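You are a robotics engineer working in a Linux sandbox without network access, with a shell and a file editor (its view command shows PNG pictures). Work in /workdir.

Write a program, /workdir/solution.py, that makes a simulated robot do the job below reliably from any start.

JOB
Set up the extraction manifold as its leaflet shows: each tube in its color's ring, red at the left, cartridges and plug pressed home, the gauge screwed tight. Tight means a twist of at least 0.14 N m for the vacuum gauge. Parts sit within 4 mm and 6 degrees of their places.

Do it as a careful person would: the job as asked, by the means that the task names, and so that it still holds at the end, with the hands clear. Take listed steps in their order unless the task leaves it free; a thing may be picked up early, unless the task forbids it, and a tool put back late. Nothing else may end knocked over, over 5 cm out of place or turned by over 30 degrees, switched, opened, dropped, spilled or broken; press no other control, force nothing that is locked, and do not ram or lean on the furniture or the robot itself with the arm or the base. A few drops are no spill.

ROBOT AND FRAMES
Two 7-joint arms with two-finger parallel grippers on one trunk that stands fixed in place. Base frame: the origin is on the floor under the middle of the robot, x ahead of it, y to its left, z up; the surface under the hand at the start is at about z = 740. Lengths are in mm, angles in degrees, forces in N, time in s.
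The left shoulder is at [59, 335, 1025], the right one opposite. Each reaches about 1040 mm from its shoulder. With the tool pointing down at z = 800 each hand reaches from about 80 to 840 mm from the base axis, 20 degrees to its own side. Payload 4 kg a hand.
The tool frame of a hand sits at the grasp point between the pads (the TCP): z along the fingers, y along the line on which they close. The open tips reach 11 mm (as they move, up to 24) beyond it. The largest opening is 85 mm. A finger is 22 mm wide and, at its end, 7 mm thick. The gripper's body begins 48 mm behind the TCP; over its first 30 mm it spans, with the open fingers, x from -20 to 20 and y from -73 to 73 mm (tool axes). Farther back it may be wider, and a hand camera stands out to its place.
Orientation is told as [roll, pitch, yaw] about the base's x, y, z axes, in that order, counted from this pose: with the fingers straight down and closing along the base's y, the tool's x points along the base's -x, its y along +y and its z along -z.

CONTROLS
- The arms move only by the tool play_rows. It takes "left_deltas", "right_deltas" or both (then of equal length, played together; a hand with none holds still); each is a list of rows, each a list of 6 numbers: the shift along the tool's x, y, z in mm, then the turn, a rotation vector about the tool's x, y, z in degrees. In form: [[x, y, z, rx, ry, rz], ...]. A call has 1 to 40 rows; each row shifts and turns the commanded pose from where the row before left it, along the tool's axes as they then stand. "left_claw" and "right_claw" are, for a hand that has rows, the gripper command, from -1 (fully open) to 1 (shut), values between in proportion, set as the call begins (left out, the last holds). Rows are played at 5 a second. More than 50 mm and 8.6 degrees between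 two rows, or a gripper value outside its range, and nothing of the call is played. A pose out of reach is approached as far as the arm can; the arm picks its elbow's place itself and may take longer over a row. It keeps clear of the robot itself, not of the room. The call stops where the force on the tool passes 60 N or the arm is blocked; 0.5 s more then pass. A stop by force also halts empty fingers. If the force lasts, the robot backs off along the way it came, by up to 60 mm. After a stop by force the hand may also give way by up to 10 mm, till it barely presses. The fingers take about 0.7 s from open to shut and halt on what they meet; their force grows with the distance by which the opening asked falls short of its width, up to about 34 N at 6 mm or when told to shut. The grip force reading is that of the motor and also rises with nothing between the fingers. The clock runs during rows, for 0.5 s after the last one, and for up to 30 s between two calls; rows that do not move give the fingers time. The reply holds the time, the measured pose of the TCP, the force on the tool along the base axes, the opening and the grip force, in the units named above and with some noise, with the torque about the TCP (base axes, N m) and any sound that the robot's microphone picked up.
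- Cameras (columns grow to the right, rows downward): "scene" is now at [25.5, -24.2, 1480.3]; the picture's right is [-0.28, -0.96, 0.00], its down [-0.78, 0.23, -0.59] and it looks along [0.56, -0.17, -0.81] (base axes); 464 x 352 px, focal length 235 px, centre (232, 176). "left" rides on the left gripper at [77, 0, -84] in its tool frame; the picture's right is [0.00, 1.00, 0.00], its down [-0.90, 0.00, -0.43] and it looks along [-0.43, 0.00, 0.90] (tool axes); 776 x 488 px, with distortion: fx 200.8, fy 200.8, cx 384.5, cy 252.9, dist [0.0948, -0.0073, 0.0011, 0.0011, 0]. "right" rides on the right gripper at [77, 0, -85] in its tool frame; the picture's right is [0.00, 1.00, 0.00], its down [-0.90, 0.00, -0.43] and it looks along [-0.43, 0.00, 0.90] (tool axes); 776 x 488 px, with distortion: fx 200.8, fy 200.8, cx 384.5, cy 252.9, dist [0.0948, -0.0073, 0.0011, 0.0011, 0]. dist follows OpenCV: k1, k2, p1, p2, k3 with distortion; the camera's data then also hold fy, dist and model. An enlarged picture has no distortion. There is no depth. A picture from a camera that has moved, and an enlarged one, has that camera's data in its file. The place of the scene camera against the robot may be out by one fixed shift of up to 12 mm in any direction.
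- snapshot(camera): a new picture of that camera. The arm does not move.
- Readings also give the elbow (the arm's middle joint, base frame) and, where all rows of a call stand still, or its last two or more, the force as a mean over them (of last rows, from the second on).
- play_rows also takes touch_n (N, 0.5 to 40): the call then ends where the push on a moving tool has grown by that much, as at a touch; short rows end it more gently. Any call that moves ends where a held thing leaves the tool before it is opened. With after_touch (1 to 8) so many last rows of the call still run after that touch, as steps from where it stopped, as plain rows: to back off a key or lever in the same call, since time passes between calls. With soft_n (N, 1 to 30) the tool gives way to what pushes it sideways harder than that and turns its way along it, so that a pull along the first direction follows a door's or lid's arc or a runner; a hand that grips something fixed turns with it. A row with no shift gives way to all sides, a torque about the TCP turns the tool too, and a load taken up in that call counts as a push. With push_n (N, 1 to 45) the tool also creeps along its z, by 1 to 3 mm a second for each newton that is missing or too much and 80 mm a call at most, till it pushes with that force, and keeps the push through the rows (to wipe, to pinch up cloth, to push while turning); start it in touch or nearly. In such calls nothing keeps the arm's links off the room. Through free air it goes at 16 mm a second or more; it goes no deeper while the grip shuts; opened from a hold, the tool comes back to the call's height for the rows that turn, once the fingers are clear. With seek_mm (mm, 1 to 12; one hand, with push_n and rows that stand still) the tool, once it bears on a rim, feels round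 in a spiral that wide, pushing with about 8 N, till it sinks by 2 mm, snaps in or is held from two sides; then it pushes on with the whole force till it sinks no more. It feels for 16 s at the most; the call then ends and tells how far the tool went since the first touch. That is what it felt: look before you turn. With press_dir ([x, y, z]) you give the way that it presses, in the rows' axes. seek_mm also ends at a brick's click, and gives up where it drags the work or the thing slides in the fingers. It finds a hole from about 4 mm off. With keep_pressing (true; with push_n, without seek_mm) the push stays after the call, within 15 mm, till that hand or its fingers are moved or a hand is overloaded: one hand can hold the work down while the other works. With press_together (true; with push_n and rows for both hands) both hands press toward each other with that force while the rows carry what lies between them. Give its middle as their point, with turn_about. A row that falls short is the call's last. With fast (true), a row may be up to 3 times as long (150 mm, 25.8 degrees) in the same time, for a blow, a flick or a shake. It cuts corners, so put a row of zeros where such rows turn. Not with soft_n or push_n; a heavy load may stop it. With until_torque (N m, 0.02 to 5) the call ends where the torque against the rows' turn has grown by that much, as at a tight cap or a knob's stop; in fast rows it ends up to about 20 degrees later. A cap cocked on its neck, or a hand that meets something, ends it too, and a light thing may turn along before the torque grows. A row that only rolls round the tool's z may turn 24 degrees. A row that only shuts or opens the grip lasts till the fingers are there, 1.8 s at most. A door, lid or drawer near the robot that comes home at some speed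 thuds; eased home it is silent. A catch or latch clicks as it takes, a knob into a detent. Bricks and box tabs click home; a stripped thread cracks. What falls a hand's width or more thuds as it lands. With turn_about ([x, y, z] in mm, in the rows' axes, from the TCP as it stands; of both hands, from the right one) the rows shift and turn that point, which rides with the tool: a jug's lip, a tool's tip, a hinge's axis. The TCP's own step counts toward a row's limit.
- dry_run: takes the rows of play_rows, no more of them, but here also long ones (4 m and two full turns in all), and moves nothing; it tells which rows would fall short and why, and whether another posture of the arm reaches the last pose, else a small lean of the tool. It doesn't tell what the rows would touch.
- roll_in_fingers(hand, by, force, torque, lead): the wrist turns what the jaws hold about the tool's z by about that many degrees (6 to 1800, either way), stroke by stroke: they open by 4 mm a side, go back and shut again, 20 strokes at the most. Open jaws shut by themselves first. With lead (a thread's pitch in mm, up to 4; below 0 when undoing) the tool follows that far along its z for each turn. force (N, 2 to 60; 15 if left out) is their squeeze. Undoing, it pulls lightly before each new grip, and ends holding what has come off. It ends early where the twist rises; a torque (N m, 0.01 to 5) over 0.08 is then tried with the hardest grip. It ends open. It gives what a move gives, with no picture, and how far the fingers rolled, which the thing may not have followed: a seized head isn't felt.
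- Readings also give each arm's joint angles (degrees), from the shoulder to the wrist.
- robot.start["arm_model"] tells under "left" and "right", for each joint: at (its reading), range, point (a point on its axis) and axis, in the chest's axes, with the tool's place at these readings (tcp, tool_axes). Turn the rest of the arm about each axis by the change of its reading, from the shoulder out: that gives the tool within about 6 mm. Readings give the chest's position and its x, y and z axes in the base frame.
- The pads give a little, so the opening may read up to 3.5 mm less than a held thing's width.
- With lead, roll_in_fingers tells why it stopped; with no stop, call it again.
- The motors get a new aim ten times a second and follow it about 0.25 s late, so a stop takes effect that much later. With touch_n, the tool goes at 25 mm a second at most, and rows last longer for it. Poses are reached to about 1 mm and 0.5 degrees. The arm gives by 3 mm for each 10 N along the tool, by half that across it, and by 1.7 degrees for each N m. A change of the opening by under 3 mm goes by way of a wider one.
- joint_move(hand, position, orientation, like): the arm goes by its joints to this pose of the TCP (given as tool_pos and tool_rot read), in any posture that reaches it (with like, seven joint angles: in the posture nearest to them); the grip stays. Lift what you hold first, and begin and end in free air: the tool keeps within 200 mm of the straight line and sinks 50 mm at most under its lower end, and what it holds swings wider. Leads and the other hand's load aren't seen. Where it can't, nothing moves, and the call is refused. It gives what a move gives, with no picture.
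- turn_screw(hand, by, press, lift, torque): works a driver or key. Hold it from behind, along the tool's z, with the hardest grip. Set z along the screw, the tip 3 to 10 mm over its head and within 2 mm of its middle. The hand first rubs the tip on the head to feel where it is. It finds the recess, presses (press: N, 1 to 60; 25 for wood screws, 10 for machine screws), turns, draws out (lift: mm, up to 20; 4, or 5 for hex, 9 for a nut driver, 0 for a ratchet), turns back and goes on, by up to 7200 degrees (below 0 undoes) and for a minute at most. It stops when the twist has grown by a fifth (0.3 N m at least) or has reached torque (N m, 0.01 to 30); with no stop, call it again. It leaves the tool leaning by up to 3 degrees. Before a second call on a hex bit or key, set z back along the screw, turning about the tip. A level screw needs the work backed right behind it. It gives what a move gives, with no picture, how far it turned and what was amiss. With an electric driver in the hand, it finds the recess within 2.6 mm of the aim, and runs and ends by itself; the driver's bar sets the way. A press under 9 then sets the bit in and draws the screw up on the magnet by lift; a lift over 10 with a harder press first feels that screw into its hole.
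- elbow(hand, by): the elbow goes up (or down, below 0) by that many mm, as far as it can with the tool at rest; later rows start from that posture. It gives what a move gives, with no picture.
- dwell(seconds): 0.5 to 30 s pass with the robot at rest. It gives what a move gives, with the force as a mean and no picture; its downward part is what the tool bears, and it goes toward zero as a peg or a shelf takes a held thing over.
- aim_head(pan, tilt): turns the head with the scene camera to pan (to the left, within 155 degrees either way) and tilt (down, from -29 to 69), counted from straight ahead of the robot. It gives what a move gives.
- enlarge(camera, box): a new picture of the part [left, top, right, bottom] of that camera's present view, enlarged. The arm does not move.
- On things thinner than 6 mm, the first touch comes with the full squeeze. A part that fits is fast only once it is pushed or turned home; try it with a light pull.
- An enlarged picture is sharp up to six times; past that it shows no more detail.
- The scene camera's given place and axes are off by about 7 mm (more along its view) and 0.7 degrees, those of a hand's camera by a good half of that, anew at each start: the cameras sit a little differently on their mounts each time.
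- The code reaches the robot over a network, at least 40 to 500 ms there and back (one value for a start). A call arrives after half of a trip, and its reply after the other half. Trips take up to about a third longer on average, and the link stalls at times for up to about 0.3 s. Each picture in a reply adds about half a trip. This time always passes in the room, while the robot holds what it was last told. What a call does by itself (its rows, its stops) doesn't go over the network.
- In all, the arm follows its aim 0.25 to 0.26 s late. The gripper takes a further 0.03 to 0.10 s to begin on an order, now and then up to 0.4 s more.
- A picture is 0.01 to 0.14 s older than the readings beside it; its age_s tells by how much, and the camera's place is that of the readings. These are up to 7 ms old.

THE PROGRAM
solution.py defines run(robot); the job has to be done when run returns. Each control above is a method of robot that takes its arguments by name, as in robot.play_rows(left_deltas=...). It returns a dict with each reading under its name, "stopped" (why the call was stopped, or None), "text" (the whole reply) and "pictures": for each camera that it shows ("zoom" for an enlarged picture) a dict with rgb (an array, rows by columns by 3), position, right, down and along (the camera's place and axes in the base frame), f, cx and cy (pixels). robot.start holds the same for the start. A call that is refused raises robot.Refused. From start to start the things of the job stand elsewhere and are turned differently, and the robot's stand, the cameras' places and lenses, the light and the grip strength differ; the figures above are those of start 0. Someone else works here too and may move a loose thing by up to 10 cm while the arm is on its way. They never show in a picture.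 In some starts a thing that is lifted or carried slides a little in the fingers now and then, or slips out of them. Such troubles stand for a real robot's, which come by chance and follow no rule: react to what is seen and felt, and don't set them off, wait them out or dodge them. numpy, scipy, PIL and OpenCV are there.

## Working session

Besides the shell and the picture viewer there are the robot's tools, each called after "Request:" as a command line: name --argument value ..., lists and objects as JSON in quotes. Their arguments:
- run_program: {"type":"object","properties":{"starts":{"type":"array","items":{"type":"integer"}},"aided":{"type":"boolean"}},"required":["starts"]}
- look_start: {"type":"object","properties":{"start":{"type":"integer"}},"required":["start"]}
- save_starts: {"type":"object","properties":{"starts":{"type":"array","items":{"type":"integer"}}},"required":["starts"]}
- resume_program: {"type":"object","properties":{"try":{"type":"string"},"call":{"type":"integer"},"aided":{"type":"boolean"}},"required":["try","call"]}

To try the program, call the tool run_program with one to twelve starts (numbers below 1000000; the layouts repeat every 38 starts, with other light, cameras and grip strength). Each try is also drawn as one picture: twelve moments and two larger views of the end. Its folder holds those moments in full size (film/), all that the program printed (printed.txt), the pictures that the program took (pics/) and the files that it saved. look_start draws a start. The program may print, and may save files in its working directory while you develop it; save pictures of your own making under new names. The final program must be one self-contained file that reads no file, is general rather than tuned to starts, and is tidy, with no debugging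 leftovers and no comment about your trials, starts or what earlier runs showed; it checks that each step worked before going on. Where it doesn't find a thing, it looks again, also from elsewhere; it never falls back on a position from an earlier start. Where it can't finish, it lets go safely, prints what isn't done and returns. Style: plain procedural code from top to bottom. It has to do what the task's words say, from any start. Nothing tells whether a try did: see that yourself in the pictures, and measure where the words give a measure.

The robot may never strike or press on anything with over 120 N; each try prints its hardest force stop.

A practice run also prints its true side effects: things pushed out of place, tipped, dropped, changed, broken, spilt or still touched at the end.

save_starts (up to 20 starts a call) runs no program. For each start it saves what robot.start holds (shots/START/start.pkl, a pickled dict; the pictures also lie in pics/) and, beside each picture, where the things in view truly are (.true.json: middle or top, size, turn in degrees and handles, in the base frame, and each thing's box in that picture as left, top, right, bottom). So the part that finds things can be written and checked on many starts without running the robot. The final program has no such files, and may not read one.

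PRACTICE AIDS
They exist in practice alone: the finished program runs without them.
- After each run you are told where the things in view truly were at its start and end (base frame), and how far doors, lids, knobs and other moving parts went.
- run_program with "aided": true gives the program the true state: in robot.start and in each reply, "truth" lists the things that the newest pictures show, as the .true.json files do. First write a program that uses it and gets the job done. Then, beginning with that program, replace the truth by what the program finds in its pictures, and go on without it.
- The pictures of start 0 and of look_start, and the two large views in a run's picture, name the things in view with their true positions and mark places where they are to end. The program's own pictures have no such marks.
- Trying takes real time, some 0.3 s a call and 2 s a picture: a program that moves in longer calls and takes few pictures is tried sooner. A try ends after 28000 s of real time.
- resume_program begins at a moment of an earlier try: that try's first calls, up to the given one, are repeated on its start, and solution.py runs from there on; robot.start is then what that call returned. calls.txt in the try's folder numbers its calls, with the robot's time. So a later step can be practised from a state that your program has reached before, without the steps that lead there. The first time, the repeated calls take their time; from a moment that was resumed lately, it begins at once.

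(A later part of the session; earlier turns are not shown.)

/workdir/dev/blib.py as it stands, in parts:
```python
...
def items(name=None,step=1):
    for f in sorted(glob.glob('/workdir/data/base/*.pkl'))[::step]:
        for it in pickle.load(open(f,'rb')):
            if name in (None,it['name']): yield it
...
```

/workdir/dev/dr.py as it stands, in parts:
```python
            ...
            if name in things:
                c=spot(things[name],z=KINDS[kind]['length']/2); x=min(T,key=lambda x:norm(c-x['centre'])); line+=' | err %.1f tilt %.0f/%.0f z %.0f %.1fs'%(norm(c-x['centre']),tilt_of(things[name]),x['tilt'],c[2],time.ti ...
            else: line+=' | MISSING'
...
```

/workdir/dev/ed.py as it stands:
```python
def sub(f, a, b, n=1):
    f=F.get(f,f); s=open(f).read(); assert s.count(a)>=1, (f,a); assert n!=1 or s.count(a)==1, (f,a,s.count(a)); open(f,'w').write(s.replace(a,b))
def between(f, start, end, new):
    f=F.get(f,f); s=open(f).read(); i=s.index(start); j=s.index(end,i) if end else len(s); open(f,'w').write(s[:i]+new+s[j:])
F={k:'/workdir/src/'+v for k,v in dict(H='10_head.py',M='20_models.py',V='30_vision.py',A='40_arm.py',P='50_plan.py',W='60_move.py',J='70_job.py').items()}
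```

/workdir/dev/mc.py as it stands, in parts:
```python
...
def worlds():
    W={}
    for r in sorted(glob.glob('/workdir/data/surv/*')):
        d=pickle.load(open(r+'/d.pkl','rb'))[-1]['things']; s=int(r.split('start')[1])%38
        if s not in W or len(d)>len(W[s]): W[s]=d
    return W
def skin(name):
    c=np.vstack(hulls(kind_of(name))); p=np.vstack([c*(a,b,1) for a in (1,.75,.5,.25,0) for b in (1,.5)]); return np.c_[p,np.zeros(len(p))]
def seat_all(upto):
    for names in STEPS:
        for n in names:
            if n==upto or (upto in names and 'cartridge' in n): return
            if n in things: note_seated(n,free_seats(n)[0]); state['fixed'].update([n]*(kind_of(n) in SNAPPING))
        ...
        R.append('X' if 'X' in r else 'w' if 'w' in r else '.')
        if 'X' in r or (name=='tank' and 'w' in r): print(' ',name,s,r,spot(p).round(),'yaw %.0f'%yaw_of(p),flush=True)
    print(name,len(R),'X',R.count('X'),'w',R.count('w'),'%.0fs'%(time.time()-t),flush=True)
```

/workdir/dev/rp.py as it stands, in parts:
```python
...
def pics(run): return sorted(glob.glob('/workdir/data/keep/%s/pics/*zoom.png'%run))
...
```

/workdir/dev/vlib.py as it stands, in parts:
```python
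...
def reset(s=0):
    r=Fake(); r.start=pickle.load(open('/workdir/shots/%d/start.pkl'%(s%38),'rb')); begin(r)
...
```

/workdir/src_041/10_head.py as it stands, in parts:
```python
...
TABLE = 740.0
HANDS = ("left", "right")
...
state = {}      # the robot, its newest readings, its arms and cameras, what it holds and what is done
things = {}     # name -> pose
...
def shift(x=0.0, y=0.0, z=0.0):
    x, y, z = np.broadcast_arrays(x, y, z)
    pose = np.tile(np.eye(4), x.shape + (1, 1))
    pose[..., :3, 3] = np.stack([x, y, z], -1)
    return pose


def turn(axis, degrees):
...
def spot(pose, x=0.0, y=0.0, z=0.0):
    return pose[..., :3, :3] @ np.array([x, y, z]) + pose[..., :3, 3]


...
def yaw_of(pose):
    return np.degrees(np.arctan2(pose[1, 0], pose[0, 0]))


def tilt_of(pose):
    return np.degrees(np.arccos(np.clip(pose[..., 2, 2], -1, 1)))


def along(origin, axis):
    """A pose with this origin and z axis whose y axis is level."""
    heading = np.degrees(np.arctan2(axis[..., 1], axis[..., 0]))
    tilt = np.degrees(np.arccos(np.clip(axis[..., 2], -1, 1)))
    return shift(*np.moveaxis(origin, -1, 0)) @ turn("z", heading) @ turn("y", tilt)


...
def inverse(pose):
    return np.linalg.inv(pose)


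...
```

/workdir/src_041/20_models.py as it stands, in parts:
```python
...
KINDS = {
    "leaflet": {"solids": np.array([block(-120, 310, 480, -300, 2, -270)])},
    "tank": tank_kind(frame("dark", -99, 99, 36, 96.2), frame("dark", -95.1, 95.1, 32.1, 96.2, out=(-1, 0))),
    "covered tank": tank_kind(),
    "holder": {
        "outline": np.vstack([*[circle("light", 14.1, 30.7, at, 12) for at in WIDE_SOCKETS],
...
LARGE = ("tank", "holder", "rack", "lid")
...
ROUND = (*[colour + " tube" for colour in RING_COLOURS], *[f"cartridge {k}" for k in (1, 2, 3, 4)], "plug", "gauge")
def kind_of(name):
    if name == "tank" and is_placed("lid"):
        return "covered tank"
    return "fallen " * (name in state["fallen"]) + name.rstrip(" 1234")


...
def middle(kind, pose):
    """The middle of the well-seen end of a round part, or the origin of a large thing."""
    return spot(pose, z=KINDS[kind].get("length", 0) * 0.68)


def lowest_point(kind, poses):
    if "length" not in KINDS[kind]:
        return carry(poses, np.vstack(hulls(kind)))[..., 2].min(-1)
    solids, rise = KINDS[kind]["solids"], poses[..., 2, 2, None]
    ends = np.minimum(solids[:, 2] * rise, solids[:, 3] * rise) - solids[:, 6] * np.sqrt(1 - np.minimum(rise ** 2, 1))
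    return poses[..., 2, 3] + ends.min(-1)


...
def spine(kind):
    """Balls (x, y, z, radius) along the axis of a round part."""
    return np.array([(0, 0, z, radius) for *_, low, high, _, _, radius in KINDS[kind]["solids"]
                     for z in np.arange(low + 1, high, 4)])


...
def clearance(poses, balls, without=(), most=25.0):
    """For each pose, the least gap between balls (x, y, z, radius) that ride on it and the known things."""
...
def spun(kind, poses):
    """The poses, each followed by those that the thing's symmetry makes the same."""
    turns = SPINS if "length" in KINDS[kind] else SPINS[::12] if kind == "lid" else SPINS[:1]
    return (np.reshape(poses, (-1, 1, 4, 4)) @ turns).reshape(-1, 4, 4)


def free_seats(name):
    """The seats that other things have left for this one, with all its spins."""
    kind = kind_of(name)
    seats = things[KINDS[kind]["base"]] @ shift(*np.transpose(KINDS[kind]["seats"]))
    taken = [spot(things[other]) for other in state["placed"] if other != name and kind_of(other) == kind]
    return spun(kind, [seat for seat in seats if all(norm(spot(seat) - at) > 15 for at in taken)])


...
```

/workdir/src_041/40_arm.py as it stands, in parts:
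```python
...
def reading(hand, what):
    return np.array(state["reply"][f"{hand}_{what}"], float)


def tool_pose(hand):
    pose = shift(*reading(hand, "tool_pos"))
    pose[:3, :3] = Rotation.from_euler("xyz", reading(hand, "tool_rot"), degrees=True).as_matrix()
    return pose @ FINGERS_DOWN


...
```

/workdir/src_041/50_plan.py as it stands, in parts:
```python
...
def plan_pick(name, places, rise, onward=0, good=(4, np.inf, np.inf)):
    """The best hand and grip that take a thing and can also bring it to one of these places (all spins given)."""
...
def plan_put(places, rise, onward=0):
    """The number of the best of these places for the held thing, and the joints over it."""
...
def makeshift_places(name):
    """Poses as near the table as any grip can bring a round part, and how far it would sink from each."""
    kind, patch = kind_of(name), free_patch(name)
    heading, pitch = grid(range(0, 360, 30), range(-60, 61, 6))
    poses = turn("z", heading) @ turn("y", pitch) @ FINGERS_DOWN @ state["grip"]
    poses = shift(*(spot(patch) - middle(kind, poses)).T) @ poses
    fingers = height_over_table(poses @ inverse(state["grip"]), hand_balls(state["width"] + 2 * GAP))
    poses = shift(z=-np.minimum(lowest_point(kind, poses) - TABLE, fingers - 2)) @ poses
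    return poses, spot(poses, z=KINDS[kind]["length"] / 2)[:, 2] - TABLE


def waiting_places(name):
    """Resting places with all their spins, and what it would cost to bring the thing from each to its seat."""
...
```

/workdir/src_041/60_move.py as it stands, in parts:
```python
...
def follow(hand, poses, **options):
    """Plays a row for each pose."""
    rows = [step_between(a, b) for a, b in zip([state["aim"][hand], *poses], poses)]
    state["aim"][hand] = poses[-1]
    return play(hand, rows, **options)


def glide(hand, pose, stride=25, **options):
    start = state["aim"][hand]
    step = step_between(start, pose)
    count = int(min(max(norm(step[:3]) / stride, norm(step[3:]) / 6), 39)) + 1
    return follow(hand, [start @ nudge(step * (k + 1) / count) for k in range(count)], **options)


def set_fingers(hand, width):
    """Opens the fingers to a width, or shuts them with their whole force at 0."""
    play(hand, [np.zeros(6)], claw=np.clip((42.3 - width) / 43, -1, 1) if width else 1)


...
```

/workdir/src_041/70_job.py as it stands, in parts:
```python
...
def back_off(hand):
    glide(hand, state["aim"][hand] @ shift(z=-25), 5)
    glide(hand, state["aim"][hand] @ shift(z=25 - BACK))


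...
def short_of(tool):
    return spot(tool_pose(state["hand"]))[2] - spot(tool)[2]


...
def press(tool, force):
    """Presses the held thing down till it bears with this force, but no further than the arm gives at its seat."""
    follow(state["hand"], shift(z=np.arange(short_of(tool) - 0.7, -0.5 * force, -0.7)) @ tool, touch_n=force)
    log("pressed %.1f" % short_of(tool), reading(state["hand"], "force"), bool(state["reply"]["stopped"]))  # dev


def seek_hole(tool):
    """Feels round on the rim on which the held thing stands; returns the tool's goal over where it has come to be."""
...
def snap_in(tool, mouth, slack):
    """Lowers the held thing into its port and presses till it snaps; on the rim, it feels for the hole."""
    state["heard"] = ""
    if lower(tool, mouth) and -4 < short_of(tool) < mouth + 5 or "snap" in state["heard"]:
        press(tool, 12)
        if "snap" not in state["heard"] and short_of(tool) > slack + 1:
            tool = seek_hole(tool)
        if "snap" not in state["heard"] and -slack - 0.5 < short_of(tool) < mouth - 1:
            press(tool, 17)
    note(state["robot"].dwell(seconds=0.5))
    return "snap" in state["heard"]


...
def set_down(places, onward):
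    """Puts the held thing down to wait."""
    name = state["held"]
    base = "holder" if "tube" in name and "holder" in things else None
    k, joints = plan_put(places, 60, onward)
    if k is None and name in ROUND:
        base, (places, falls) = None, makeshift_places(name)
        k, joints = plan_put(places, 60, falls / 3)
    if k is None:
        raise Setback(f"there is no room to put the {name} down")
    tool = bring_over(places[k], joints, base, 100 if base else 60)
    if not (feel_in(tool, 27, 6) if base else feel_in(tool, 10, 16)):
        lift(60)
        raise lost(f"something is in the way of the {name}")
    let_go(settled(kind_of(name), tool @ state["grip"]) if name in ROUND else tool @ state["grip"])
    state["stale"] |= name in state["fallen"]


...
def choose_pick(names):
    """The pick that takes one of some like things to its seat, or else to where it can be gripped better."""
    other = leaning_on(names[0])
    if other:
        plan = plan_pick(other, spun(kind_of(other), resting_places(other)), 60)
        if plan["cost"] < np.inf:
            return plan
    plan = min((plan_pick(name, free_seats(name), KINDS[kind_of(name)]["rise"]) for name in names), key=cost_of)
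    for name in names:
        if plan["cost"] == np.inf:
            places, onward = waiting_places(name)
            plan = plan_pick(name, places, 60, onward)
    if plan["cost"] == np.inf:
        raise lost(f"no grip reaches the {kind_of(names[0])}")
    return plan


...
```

View /tmp/m.png

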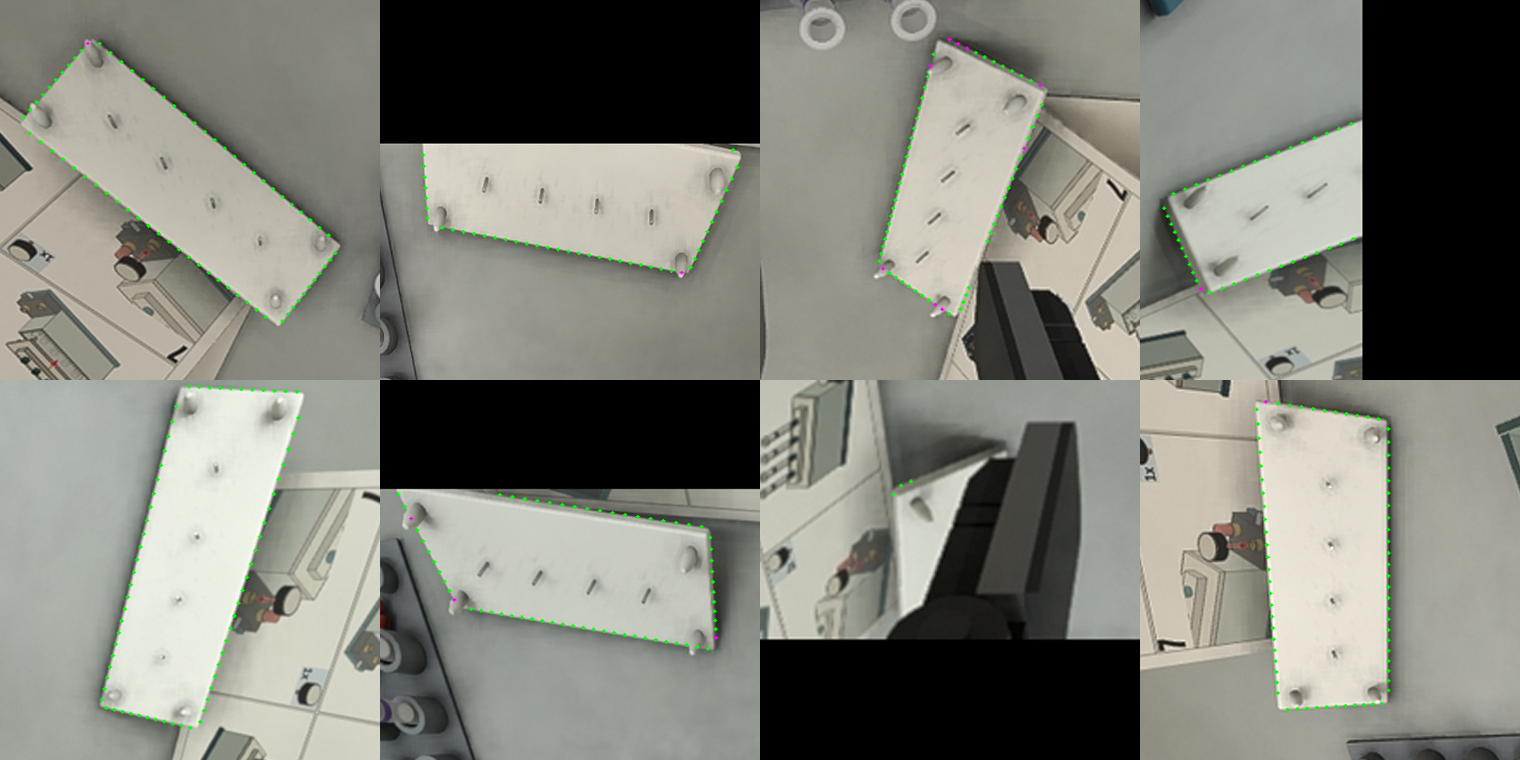

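```bash
cd /workdir; sed -n 150,300p runs/041_start218/calls.txt | awk '{printf "%s:%s:%s ",$1,$2,substr($4,1,2)}'; cat dev/build.py dev/mk.py dev/sum.py
```

```text
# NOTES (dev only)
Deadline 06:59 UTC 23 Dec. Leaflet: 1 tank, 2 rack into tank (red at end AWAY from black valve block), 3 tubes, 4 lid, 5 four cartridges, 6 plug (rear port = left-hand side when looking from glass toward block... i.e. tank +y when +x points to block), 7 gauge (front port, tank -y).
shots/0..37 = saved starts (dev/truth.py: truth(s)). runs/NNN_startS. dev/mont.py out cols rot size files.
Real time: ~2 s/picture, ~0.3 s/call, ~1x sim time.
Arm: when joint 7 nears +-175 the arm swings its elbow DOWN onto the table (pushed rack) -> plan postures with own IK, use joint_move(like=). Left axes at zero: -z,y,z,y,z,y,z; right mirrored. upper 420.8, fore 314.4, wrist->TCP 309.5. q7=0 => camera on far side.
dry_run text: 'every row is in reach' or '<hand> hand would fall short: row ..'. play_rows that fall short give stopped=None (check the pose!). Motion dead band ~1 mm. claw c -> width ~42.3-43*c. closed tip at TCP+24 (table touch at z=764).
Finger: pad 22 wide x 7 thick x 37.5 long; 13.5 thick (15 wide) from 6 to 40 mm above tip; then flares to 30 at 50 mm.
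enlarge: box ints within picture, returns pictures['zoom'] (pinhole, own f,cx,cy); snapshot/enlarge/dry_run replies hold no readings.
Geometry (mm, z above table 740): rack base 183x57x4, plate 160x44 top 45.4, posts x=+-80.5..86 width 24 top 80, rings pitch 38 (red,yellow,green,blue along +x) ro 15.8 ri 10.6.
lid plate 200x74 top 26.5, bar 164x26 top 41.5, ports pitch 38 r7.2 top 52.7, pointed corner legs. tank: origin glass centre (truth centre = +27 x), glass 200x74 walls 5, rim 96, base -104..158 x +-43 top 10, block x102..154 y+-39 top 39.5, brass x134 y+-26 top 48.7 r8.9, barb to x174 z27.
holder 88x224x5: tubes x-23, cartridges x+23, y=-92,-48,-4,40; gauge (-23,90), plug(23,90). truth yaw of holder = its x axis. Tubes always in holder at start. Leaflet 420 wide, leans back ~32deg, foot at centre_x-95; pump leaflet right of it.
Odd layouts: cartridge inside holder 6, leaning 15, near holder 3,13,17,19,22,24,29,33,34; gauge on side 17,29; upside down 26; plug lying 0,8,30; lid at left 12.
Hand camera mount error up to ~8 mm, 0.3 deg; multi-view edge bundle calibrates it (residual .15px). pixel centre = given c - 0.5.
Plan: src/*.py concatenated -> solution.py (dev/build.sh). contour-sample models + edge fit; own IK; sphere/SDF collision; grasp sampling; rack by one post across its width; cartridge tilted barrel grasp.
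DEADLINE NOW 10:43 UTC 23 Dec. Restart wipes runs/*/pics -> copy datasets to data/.
Commanded pose persists between calls (track it; stiction +-0.8 mm). Vertical tool reach: ~700 mm horizontal from shoulder (57,+-334) -> tilted grips needed. joint_move may be Refused.
Exp (dev/xlib.py, x1, x2; start 7): rack by post (tip 22 below post top) works, 1.1 N, seats at z=14. tube bottom seats z=18. lid origin seats z=77 (1.9 N), port top 131.
cartridge: flange grip works, first contact 2 mm in port, 'heard: snap' at ~10 N, seated bottom z=120.5; flange slides at ~17 N with 20 N grip.
150:362.8:pl 151:364.4:pl 152:369.0:pl 153:370.1:pl 154:371.9:pl 155:373.2:pl 156:373.3:en 157:383.7:jo 158:384.9:jo 159:393.2:jo 160:394.6:jo 161:395.6:pl 162:395.7:en 163:398.4:pl 164:401.2:pl 165:402.3:pl 166:404.5:pl 167:406.0:jo 168:408.3:jo 169:411.8:jo 170:412.0:en 171:412.3:en 172:414.2:pl 173:418.3:pl 174:421.6:pl 175:426.1:pl 176:427.2:dw 177:428.7:pl 178:430.5:pl 179:431.6:pl 180:438.5:jo 181:439.7:jo 182:442.9:jo 183:444.7:jo 184:445.6:pl 185:445.7:en 186:448.3:pl 187:451.2:pl 188:452.4:pl 189:454.7:pl 190:456.1:jo 191:459.3:jo 192:465.7:jo 193:465.8:en 194:466.1:en 195:468.0:pl 196:472.1:pl 197:475.2:pl 198:480.1:pl 199:481.2:dw 200:482.3:pl 201:484.1:pl 202:485.2:pl 203:490.0:jo 204:491.5:jo 205:498.1:jo 206:500.1:jo 207:500.9:pl 208:501.1:en 209:503.7:pl 210:506.5:pl 211:507.6:pl 212:509.9:pl 213:512.1:jo 214:515.7:jo 215:519.1:jo 216:520.5:jo 217:522.9:jo 218:524.9:jo 219:525.0:en 220:525.3:en 221:527.3:pl 222:531.4:pl 223:534.6:pl 224:539.4:pl 225:540.6:dw 226:542.1:pl 227:543.9:pl 228:545.0:pl 229:548.3:jo 230:550.2:jo 231:552.5:jo 232:559.7:jo 233:561.4:jo 234:562.5:pl 235:562.6:en 236:565.2:pl 237:568.0:pl 238:569.3:pl 239:571.5:pl 240:573.5:jo 241:581.2:jo 242:582.2:jo 243:588.4:jo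 244:588.5:en 245:588.8:en 246:591.3:pl 247:595.4:pl 248:598.5:pl 249:601.8:pl 250:611.2:pl 251:612.3:dw 252:613.4:pl 253:615.0:pl 254:616.1:pl 255:620.8:jo 256:622.4:jo 257:626.2:jo 258:627.8:jo 259:628.9:pl 260:629.0:en 261:631.6:pl 262:634.5:pl 263:635.8:pl 264:638.0:pl 265:639.4:jo 266:643.2:jo 267:644.4:jo 268:649.0:jo 269:649.1:en 270:649.4:en 271:650.9:pl 272:653.1:pl 273:657.2:pl 274:659.7:pl 275:660.8:dw 276:662.3:pl 277:664.2:pl 278:665.2:pl 279:669.6:jo 280:671.2:jo 281:677.5:jo 282:679.1:jo 283:680.4:pl 284:680.5:en 285:683.1:pl 286:686.0:pl 287:687.7:pl 288:690.0:pl 289:692.2:jo 290:695.8:jo 291:698.7:jo 292:699.8:jo 293:703.3:jo 294:705.4:jo 295:705.6:en 296:705.9:en 297:708.5:pl 298:710.9:pl 299:714.4:pl 300:715.4:pl import sys,glob,re
s=''.join(open(f).read() for f in sorted(glob.glob('/workdir/src/*.py')))
if 'final' in sys.argv: s=''.join(l for l in s.splitlines(True) if not l.rstrip().endswith('# dev'))
else: s+=open('/workdir/dev/devtail.py').read()
compile(s,'solution.py','exec'); open('/workdir/solution.py','w').write(s); print(len(s.splitlines()),'lines')
import sys,glob
s=''.join(open(f).read() for f in sorted(glob.glob('/workdir/src/*.py')))+open('/workdir/dev/devtail.py').read()+'\n'+open(sys.argv[1]).read()
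compile(s,'solution.py','exec'); open('/workdir/solution.py','w').write(s)
import sys,glob,re
for d in sorted(glob.glob('/workdir/runs/%s_*'%sys.argv[1])):
    L=open(d+'/log.txt').read().splitlines()
    print('==',d.split('/')[-1],L[-1][:40],'refused',sum('REFUSED' in l for l in L),'sought',sum('sought' in l for l in L),'lowered',sum('lowered' in l for l in L),'sides',sum('side view' in l for l in L),'thud',sum('thud' in l for l in L))
    for l in L:
        if 'SETBACK' in l or 'Error' in l or 'posture' in l: print('    ',l[:110])
```

```bash
cd /workdir; cat > solution.py <<'EOF'
def run(robot):
    print(robot.start["text"])
    for k in range(4):
        r = robot.play_rows(**{h + "_deltas": [[0, 0, 0, 0, 0, 0]] for h in ("left", "right")})
    print(r["text"][:700])
EOF
cat dev/devtail.py; cat dev/snaps.py; grep -h -B3 -A4 "sought" runs/03[0-9]_*/log.txt | grep -B4 -A3 snap | cut -c1-150 | head -70
```

```text
np.set_printoptions(suppress=True, precision=1, linewidth=220)
LOG = []
def log(*a):
    if not LOG: LOG.append(open("log.txt", "w"))
    print("[%d %.0f]" % (state.get("calls", 0), state["reply"]["t"] if "reply" in state else 0), *a, file=LOG[0], flush=True)
DUMPS = []
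TRUTH = [None]
def save_dumps():
    import pickle
    pickle.dump(DUMPS, open("dumps.pkl", "wb"))
def dump(view):
    import copy
    DUMPS.append(copy.deepcopy({"number": view["number"], "hand": view["hand"], "things": things, "tool": tool_pose(view["hand"]), "opening": reading(view["hand"], "gripper_width"),
                  "joints": reading(view["hand"], "joint angles"), "truth": TRUTH[0], "fits": [],
                  "state": {k: v for k, v in state.items() if k not in ("robot", "reply", "lens")}}))
    save_dumps()
def note_fit(view, name, pose):
    [d for d in DUMPS if d["number"] == view["number"]][0]["fits"].append((name, pose.copy()))
class Spy:
    def __init__(self, robot): self.robot = robot
    def __getattr__(self, name): return getattr(self.robot, name)
    def enlarge(self, **k):
        reply = self.robot.enlarge(**k); TRUTH[0] = reply.get("truth"); return reply
plain_run = run
def run(robot):
    import traceback
    try: plain_run(Spy(robot))
    except Exception: log(traceback.format_exc()); raise
    save_dumps()
    log("END cpu %.0f" % time.process_time(), len(state["placed"]), state["tight"])
import sys,glob,re
for d in sorted(sum([glob.glob('/workdir/runs/%s_*'%a) for a in sys.argv[1:]],[])):
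    cur=None; out=[]
    for l in open(d+'/log.txt'):
        m=re.match(r'\[(\d+) \d+\] (.*)',l)
        if not m: continue
        n,t=m.groups()
        if t.startswith('PICK'): cur=t.split()[1]; pitch=t.split()[-1]
        if cur not in('cartridge','plug'): continue
        if t.startswith('lowered'): out.append('%s@%s/%s L%s'%(cur[0],n,pitch,t.split()[1]))
        elif 'snap' in t: out[-1]+=' SNAP'
        elif t.startswith(('pressed','sought')): out[-1]+=' %s%s(%s)'%(t[0],t.split()[1],re.findall(r'\[([^\]]*)\]',t)[-1].split()[-1])
    print(d[-7:],' | '.join(out))
```

Request:
resume_program --try "041_start218" --call 250

```text
start 218: the program ran to its end; ended at 615 s after 4 calls; force stops 0; side effects: spe cartridge2 is still touched; spe cartridge3 is still touched; picture: runs/042_start218/film.png
truly, at the start (base frame, mm): glass manifold tank middle [499.0, -206.0, 788.0], turned -89.0 degrees; tube rack middle [557.0, -435.0, 780.0], turned 0.0 degrees; manifold lid middle [648.0, -228.0, 767.0], turned -59.0 degrees; red collection tube middle [669.0, 99.0, 782.0], turned -90.0 degrees; yellow collection tube middle [581.0, 99.0, 782.0], turned -90.0 degrees; green collection tube middle [713.0, 99.0, 782.0], turned -90.0 degrees; blue collection tube middle [625.0, 99.0, 782.0], turned -90.0 degrees; extraction cartridge middle [463.0, 22.0, 749.0], turned 17.0 degrees; extraction cartridge middle [627.0, 52.0, 782.0], turned -90.0 degrees; extraction cartridge middle [582.0, -36.0, 749.0], turned 4.0 degrees; extraction cartridge middle [715.0, 53.0, 782.0], turned -90.0 degrees; vacuum gauge middle [795.0, 137.0, 758.0], turned -126.0 degrees; vent plug middle [720.0, 13.0, 754.0], turned -119.0 degrees; parts holder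 middle [673.0, 75.0, 756.0], turned -90.0 degrees
truly, at the end (base frame, mm): glass manifold tank middle [499.0, -206.0, 788.0], turned -89.0 degrees; tube rack middle [497.0, -179.0, 794.0], turned -89.0 degrees; manifold lid middle [497.0, -180.0, 844.0], turned -89.0 degrees; red collection tube middle [497.0, -122.0, 795.0], turned -179.0 degrees; yellow collection tube middle [496.0, -159.0, 795.0], turned -133.0 degrees; green collection tube middle [497.0, -198.0, 795.0], turned 0.0 degrees; blue collection tube middle [499.0, -235.0, 795.0], turned -89.0 degrees; extraction cartridge middle [498.0, -237.0, 899.0], turned -180.0 degrees; extraction cartridge middle [496.0, -122.0, 899.0], turned -71.0 degrees; extraction cartridge middle [496.0, -161.0, 901.0], turned -163.0 degrees; extraction cartridge middle [496.0, -199.0, 899.0], turned -61.0 degrees; vacuum gauge middle [795.0, 137.0, 758.0], turned -126.0 degrees; vent plug middle [720.0, 13.0, 754.0], turned -119.0 degrees; parts holder middle [674.0, 74.0, 756.0], turned -90.0 degrees; manifold leaflet middle [921.0, -156.0, 873.0], turned -89.0 degrees
t: 611.2
left_tool_pos: [637.8, 23.7, 1047.2]
left_tool_rot: [70.8, 5.7, 151.4]
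left_force: [0.1, -0.4, 0.5]
left_mean force: [0.01, -0.06, 0.0]
left_torque: [0.01, 0.0, 0.04]
left_gripper_width: 85.1
left_grasp_force: 0.0
left_joint angles: [-1.1, 72.3, -29.9, 22.3, -41.2, 105.2, 13.5]
left_elbow: [458.6, 344.0, 1157.3]
right_tool_pos: [494.3, -181.9, 939.5]
right_tool_rot: [-2.1, -69.9, 90.9]
right_force: [-0.1, 0.3, 0.0]
right_mean force: [0.18, -0.09, 7.73]
right_torque: [0.05, -0.02, 0.0]
right_gripper_width: 20.8
right_grasp_force: 31.3
right_joint angles: [-35.2, 48.8, -25.4, 105.2, -54.5, 65.8, -35.8]
right_elbow: [311.9, -518.6, 1304.2]
right joints allow a turn about the tool's z of: [150.0, -320.0]
the right tool went since the first touch: [-2.0, 1.1, -4.1]
chest position: [-0.1, -0.3, 1024.8]
chest axes: [[1.0, 0.0, 0.0], [0.0, 1.0, 0.0], [0.0, 0.0, 1.0]]
head pan, tilt: [-16.7, 53.4]
heard: snap
stopped in row 10 (right hand): it sank and bears again, or is held from two sides; the commanded pose is now the measured one
t: 614.6
left_tool_pos: [637.8, 23.7, 1047.2]
left_tool_rot: [70.8, 5.7, 151.4]
left_force: [1.2, 0.5, -0.7]
left_mean force: [-0.31, -0.11, -0.24]
left_torque: [0.01, -0.01, 0.01]
left_gripper_width: 85.1
left_grasp_force: 0.0
left_joint angles: [-1.1, 72.3, -29.9, 22.3, -41.2, 105.2, 13.5]
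left_elbow: [458.6, 344.0, 1157.3]
right_tool_pos: [494.4, -181.9, 939.6]
right_tool_rot: [-2.0, -69.9, 90.8]
right_force: [0.0, 1.1, 0.4]
right_mean force: [0.09, 0.32, 0.0]
right_torque: [0.01, 0.02, 0.0]
right_gripper_width: 20.8
right_grasp_force: 31.0
right_joint angles: [-35.1, 48.8, -25.3, 105.2, -54.4, 65.8, -35.8]
right_elbow: [311.9, -518.6, 1304.2]
left joints allow a turn about the tool's z o
```

```bash
cd /workdir; cat > dev/x_press.py <<'EOF'
def run(robot):
    state.update(robot=robot, reply=robot.start, held=None, hand="right", heard="", stale=False, fixed=set(), calls=0)
    state["aim"] = {h: tool_pose(h) for h in HANDS}
    tool = tool_pose("right"); print(spot(tool))
    for f in (12, 17):
        press(shift(z=-3) @ tool, f); print(spot(tool_pose("right")), reading("right", "force"), state["heard"])
        glide("right", shift(z=2) @ state["aim"]["right"])
    set_fingers("right", 30); back_off("right")
EOF
python dev/mk.py dev/x_press.py; python dev/snaps.py 036 032 | cut -c1-330
```

```text
tart114 c@173/-40 L6.7 SNAP p0.1(7.2) | c@195/-40 L6.6 SNAP p-0.9(8.5) | c@221/-80 L9.0 SNAP p0.7(9.) | c@247/-80 L9.0 SNAP p-0.4(7.6) SNAP | p@275/80 L-0.6 p-0.9(6.5)
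tart115 c@203/-40 L7.3 SNAP p-0.7(7.2) | c@227/-40 L6.6 SNAP p-0.3(6.1) | c@252/-80 L6.4 SNAP p-0.7(6.9) | c@279/-90 L7.6 SNAP p-0.3(8.8) | p@304/-40 L-0.2 SNAP p-1.5(6.8)
tart118 c@173/-40 L7.1 SNAP p0.1(7.5) | c@197/-40 L7.1 SNAP p-0.3(7.4) | c@224/-40 L7.5 SNAP p-0.3(1.1) | c@249/-60 L7.7 SNAP p-0.1(11.3) SNAP | p@273/-30 L-0.7 p-0.6(6.5)
tart119 c@173/-40 L6.6 SNAP p-1.0(7.6) | c@197/-40 L7.2 SNAP p-0.2(8.1) | c@224/-50 L6.5 SNAP p-0.3(6.8) | c@248/-50 L8.3 SNAP p-0.0(6.6) | p@273/110 L-0.4 SNAP | p@295/-50 L0.2 p0.1(8.)
tart120 c@201/-40 L7.4 SNAP p-0.1(7.4) | c@224/-60 L7.2 SNAP p-0.1(7.6) | c@249/80 L8.6 SNAP p2.3(7.3) | c@273/-70 L6.7 SNAP p-1.0(8.4) SNAP | p@298/-40 L-1.3 p-1.4(6.)
tart122 c@197/-40 L8.0 SNAP p-0.1(9.2) | c@221/-80 L9.6 SNAP p1.2(0.6) | c@246/-80 L8.4 SNAP p0.3(11.2) | c@271/80 L8.8 SNAP p1.1(0.3) | p@295/-59 L1.8 SNAP | p@320/-40 L-0.8 p-1.1(9.1)
tart123 c@174/-60 L8.6 SNAP p0.7(0.) | c@199/-90 L6.8 SNAP p-0.8(8.7) | c@223/-80 L7.0 SNAP p-0.8(10.1) | c@249/-90 L9.1 SNAP p1.6(0.7) SNAP | p@274/-20 L-0.2 p-0.2(7.9)
tart125 c@173/-40 L6.9 SNAP p-0.8(9.) | c@198/-40 L6.2 SNAP p-0.9(6.7) | c@221/50 L8.5 SNAP p0.6(0.2) | c@247/90 L7.5 SNAP p-0.2(8.9) | p@271/120 L0.1 | p@293/50 L-0.6 SNAP p-2.1(5.6)
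tart128 c@204/-40 L6.9 SNAP p0.2(7.8) | c@227/-40 L6.8 SNAP p-0.6(8.9) | c@251/-40 L7.1 SNAP p-0.3(10.3) | c@276/-30 L8.0 SNAP p0.8(7.7) | p@299/-20 L0.4 SNAP p-0.9(0.3)
tart129 c@155/70 L8.0 | c@199/-40 L7.2 SNAP p0.3(6.9) | c@224/-40 L8.8 SNAP p0.9(9.) | c@274/-50 L7.6 SNAP p0.4(9.) | c@301/50 L7.4 SNAP p0.1(7.8) | p@325/-40 L3.7 SNAP p-1.5(6.4)
tart142 c@173/-40 L7.1 SNAP p-0.6(10.7) | c@197/-40 L7.2 SNAP p-0.5(9.8) | c@221/-70 L8.3 SNAP p1.1(0.8) | c@247/-90 L18.2 | c@263/-90 L-0.4 | c@285/-40 L8.4 SNAP p0.7(9.3) SNAP | p@309/-20 L-0.6 p-0.7(7.6)
tart151 c@174/-40 L7.3 SNAP p-0.3(0.8) | c@197/-40 L7.5 SNAP p0.0(11.1) | c@221/-50 L6.9 SNAP p-0.9(6.8) | c@248/-100 L8.8 SNAP p1.3(7.3) | p@273/-10 L0.6 SNAP p-0.5(8.7)
tart152 c@174/-40 L6.7 SNAP p-0.7(7.6) | c@196/-40 L8.3 SNAP p0.8(1.7) | c@222/-80 L10.9 SNAP p0.9(10.) | c@246/-80 L-0.9 | c@269/-50 L8.3 SNAP p0.9(6.2) | p@293/28 L1.0 SNAP | p@318/80 L-0.6 p-0.7(6.3)
tart158 c@175/-40 L7.2 SNAP p-0.7(8.2) | c@231/80 L6.1 SNAP p-1.5(9.4) | c@258/90 L6.1 SNAP p-1.6(7.3) | c@281/-70 L9.2 SNAP p1.4(9.1) SNAP | p@305/-50 L-1.2 p-1.1(3.)
tart162 c@202/-40 L7.8 SNAP p0.2(9.6) | c@225/-40 L7.3 SNAP p-0.3(9.) | c@251/-60 L10.8 SNAP p0.9(9.6) | c@278/-50 L7.4 SNAP p0.1(7.7) SNAP | p@303/-20 L-0.7 p-0.8(6.5)
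tart167 c@149/60 L-0.3 | c@192/-40 L7.7 SNAP p0.7(7.5) | c@217/-40 L7.3 SNAP p0.6(6.8) | c@241/-50 L7.4 SNAP p0.1(7.4) | c@267/50 L7.0 SNAP p0.1(7.3) SNAP | p@292/-40 L-1.8 p-2.0(4.3)
tart169 c@199/-40 L7.1 SNAP p-0.9(7.3) | c@222/-60 L6.8 SNAP p-1.2(1.2) | c@247/-90 L8.7 SNAP p1.0(0.5) | c@271/-90 L6.4 SNAP p-1.1(7.9) SNAP | p@296/-10 L-0.9 p-0.9(6.7)
tart171 c@173/-40 L6.4 SNAP p0.4(7.1) | c@197/-40 L7.0 SNAP p-0.7(5.3) | c@220/-60 L6.9 SNAP p-0.5(0.) | c@246/-70 L8.7 SNAP p0.6(7.1) SNAP | p@271/-30 L-1.5 p-1.6(7.2)
tart173 c@173/-40 L8.0 SNAP p0.5(9.6) | c@196/-40 L7.7 SNAP p0.2(10.5) | c@220/-60 L8.3 SNAP p0.9(-0.6) | c@253/-90 L8.9 SNAP p1.4(7.3) SNAP | p@280/-30 L-1.8 p-1.8(4.9)
tart178 c@173/-40 L7.9 SNAP p-0.2(0.6) | c@197/-40 L7.5 SNAP p-0.3(8.4) | c@220/-60 L8.5 SNAP p0.8(1.3) | c@246/-70 L7.3 SNAP p-0.6(1.1) SNAP | p@270/-10 L-1.5 p-1.6(4.)
tart179 c@174/-40 L7.4 SNAP p-0.3(10.6) | c@198/-40 L7.6 SNAP p-0.6(8.8) | c@224/-50 L8.7 SNAP p0.9(0.7) | c@250/-70 L7.2 SNAP p-0.9(10.2) SNAP | p@274/-50 L-1.3 p-1.3(7.2)
tart181 c@173/-40 L7.9 SNAP p0.1(9.6) | c@198/-50 L9.2 SNAP p0.5(6.6) | c@229/-50 L6.6 SNAP p-0.7(9.3) | c@283/70 L8.9 SNAP p0.7(9.7) | p@309/-20 L-0.3 SNAP p-1.3(8.2)
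tart185 c@173/-60 L7.3 SNAP p-0.1(8.2) | c@198/-90 L8.2 SNAP p0.8(0.6) | c@224/-70 L8.5 SNAP p1.3(9.9) | c@250/-100 L0.9 | c@271/-60 L8.7 SNAP p0.5(9.1) SNAP | p@297/-20 L-1.2 p-1.3(4.3)
tart186 c@173/-40 L7.1 SNAP p-0.2(6.6) | c@196/-40 L7.9 SNAP p0.4(8.4) | c@223/-50 L6.9 SNAP p-0.5(9.1) | c@249/-60 L7.6 SNAP p0.3(6.9) | p@274/-40 L-0.3 SNAP p-1.4(5.3)
```

Request:
resume_program --try "041_start218" --call 250

```text
start 218: the program ran to its end; ended at 624 s after 7 calls; force stops 0; side effects: none; picture: runs/043_start218/film.png
truly, at the start (base frame, mm): glass manifold tank middle [499.0, -206.0, 788.0], turned -89.0 degrees; tube rack middle [557.0, -435.0, 780.0], turned 0.0 degrees; manifold lid middle [648.0, -228.0, 767.0], turned -59.0 degrees; red collection tube middle [669.0, 99.0, 782.0], turned -90.0 degrees; yellow collection tube middle [581.0, 99.0, 782.0], turned -90.0 degrees; green collection tube middle [713.0, 99.0, 782.0], turned -90.0 degrees; blue collection tube middle [625.0, 99.0, 782.0], turned -90.0 degrees; extraction cartridge middle [463.0, 22.0, 749.0], turned 17.0 degrees; extraction cartridge middle [627.0, 52.0, 782.0], turned -90.0 degrees; extraction cartridge middle [582.0, -36.0, 749.0], turned 4.0 degrees; extraction cartridge middle [715.0, 53.0, 782.0], turned -90.0 degrees; vacuum gauge middle [795.0, 137.0, 758.0], turned -126.0 degrees; vent plug middle [720.0, 13.0, 754.0], turned -119.0 degrees; parts holder middle [673.0, 75.0, 756.0], turned -90.0 degrees
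truly, at the end (base frame, mm): glass manifold tank middle [499.0, -206.0, 788.0], turned -89.0 degrees; tube rack middle [497.0, -179.0, 794.0], turned -89.0 degrees; manifold lid middle [497.0, -180.0, 844.0], turned -89.0 degrees; extraction cartridge middle [498.0, -236.0, 899.0], turned -180.0 degrees; extraction cartridge middle [496.0, -122.0, 899.0], turned -71.0 degrees; extraction cartridge middle [496.0, -161.0, 899.0], turned -164.0 degrees; extraction cartridge middle [496.0, -199.0, 899.0], turned -61.0 degrees; vacuum gauge middle [795.0, 137.0, 758.0], turned -126.0 degrees; vent plug middle [720.0, 13.0, 754.0], turned -119.0 degrees; parts holder middle [674.0, 74.0, 756.0], turned -90.0 degrees; manifold leaflet middle [921.0, -156.0, 873.0], turned -89.0 degrees
[ 494.3 -181.9  939.5]
[ 494.5 -182.   937.4] [0.1 0.9 0.4] 
[ 494.8 -181.2  937.3] [-0.2 -0.3  1.1]
```

```bash
cd /workdir; export OMP_NUM_THREADS=1 OPENBLAS_NUM_THREADS=1
cat > /tmp/e3.py <<'EOF'
exec(open('/workdir/dev/ed.py').read())
sub('J','''        if "snap" not in state["heard"] and short_of(tool) > slack + 1:
            tool = seek_hole(tool)
        if "snap" not in state["heard"] and -slack - 0.5 < short_of(tool) < mouth - 1:
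            press(tool, 17)
''','''        if "snap" not in state["heard"]:
            tool = seek_hole(tool) if short_of(tool) > slack + 1 else tool
            if -slack - 0.5 < short_of(tool) < mouth - 1:
                press(tool, 17)
''')
sub('J','''    follow(state["hand"], shift(z=np.arange(short_of(tool) - 0.7, -0.5 * force, -0.7)) @ tool, touch_n=force)
''','''    heights = np.arange(short_of(tool) - 0.7, min(-0.5 * force, short_of(tool) - 1), -0.7)
    follow(state["hand"], shift(z=heights) @ tool, touch_n=force)
''')
sub('J','''            plan = plan_pick(name, places, 60, onward)
    if plan["cost"] == np.inf:
''','''            plan = plan_pick(name, places, 60, onward)
        if plan["cost"] == np.inf and name in ROUND:
            plan = plan_pick(name, spun(kind_of(name), things[name]), 45)
    if plan["cost"] == np.inf:
''')
sub('P','''    """Poses as near the table as any grip can bring a round part, and how far it would sink from each."""''',
'''    """Poses as near the table as any grip can bring a round part, and a cost: how far it would sink from each.

    A pose from which it may end on its head costs more.
    """''')
sub('P','''    return poses, spot(poses, z=KINDS[kind]["length"] / 2)[:, 2] - TABLE
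''','''    falls = spot(poses, z=KINDS[kind]["length"] / 2)[:, 2] - TABLE
    return poses, falls / 3 + np.maximum(tilt_of(poses) - 105, 0) / 2
''')
sub('J','''        base, (places, falls) = None, makeshift_places(name)
        k, joints = plan_put(places, 60, falls / 3)
''','''        base, (places, costs) = None, makeshift_places(name)
        k, joints = plan_put(places, 60, costs)
''')
sub('J','''    state["stale"] |= name in state["fallen"]
''','''    state["stale"] |= name in state["fallen"] or name in ROUND and not base and abs(tilt_of(things[name]) - 88) > 6
''')
EOF
python /tmp/e3.py
cat > dev/md.py <<'EOF'
# md.py names count [layout step]: drops a thing between its place and its seat in every layout and follows the planning chain
sys_argv=__import__('sys').argv; exec(open('/workdir/dev/mc.py').read())
def drops(name,tilt,count,every):
    for s,W in sorted(worlds().items())[::every]:
        rng=np.random.default_rng(s+tilt)
        if name not in W: continue
        got=0
        for _ in range(80):
            reset(s); things.update({k:v.copy() for k,v in W.items()}); state['attempt']=1; seat_all(name)
            a,b=spot(things[name]),spot(things['tank']); xy=a+(b-a)*rng.uniform(0,1)**2+rng.normal(0,50,3)
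            if name in LARGE and tilt: state['fallen'].add(name)
            kind=kind_of(name); p=turn('z',rng.uniform(0,360))@turn('x' if name in LARGE else 'y',tilt)
            p=shift(*(xy-(spot(p,z=25) if name in LARGE else middle(kind,p))))@p; p=shift(z=TABLE-lowest_point(kind,p)-1.5*(name in state['fallen']))@p
            if clearance(p,skin(name) if name in LARGE else spine(kind),[name])<1: continue
            things[name]=p; yield s,p
            got+=1
            if got>=count: break
def chain_of(name):
    out=''
    for _ in range(4):
        try: p=choose_pick([name])
        except Setback: return out+'X'
        if p['name']!=name: return out+'L'
        state.update(held=name,hand=p['hand'],width=p['width'],grip=inverse(p['tool'])@things[name]); kind=kind_of(name)
        things[name]=shift(z=45)@things[name]
        if plan_put(free_seats(name),KINDS[kind]['rise'])[0] is not None: return out+'.'
        places,onward=waiting_places(name); k,_=plan_put(places,60,onward); tag='w'
        if k is None and name in ROUND: places,c=makeshift_places(name); k,_=plan_put(places,60,c); tag='m' 
        if k is None: return out+'N'
        q=places[k]; state['held']=None
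        if tag=='m':
            tag+='%.0f/%.0f '%(tilt_of(q),lowest_point(kind,q)-TABLE)
            q=along(middle(kind,q),spot(turn('z',np.degrees(np.arctan2(q[1,2],q[0,2])))@turn('y',87 if kind=='cartridge' else 90),z=1))@shift(*-middle(kind,np.eye(4))); q=shift(z=TABLE-lowest_point(kind,q))@q
        if name in LARGE and tilt_of(q)<45: state['fallen'].discard(name); q=shift(*spot(q)[:2],TABLE)@turn('z',yaw_of(q))
        things[name]=q; out+=tag
    return out+'LOOP'
if sys.argv[0].endswith('md.py'):
  import collections
  for item in sys.argv[1].split(','):
    name,tilt=item.replace('_',' ').split(':'); R=collections.Counter(); t=time.time()
    for s,p in drops(name,int(tilt),int(sys.argv[2]),int(sys.argv[3]) if len(sys.argv)>3 else 1):
        r=chain_of(name); R[r]+=1
        if not r.endswith('.') and len(sys.argv)>4: print('  ',name,s,r,spot(p).round(),'yaw %.0f'%yaw_of(p),flush=True)
    print(item,sum(R.values()),dict(R),'%.0fs'%(time.time()-t),flush=True)
EOF
timeout 570 python dev/md.py plug:180,lid:138,lid:63,rack:99,gauge:180,cartridge_1:180,red_tube:180,red_tube:0,red_tube:90 1 5 v
```

```text
plug:180 7 {'ww.': 2, 'm104/5 w.': 1, 'm104/5 .': 4} 76s
   lid 0 X [ 673. -115.  786.] yaw -65
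   lid 10 X [574. -14. 786.] yaw 139
   lid 15 X [ 708. -101.  786.] yaw -77
   lid 30 X [ 653. -106.  786.] yaw 86
   lid 35 X [ 657. -279.  786.] yaw 122
lid:138 8 {'X': 5, 'w.': 3} 10s
   lid 5 X [ 658. -237.  767.] yaw -88
   lid 25 X [ 715. -306.  767.] yaw -122
lid:63 8 {'w.': 6, 'X': 2} 8s
   rack 15 X [ 593. -298.  768.] yaw 114
rack:99 8 {'w.': 7, 'X': 1} 5s
gauge:180 8 {'w.': 8} 74s
cartridge_1:180 8 {'w.': 4, 'm98/1 .': 1, 'm98/0 .': 2, '.': 1} 186s
red_tube:180 8 {'m84/0 w.': 1, 'm98/0 .': 3, 'm98/6 .': 1, 'm98/4 .': 1, 'm98/0 w.': 1, 'm104/1 w.': 1} 96s
red_tube:0 8 {'.': 8} 6s
red_tube:90 8 {'w.': 5, 'm88/0 .': 1, 'm90/0 .': 1, 'm92/0 w.': 1} 51s
```

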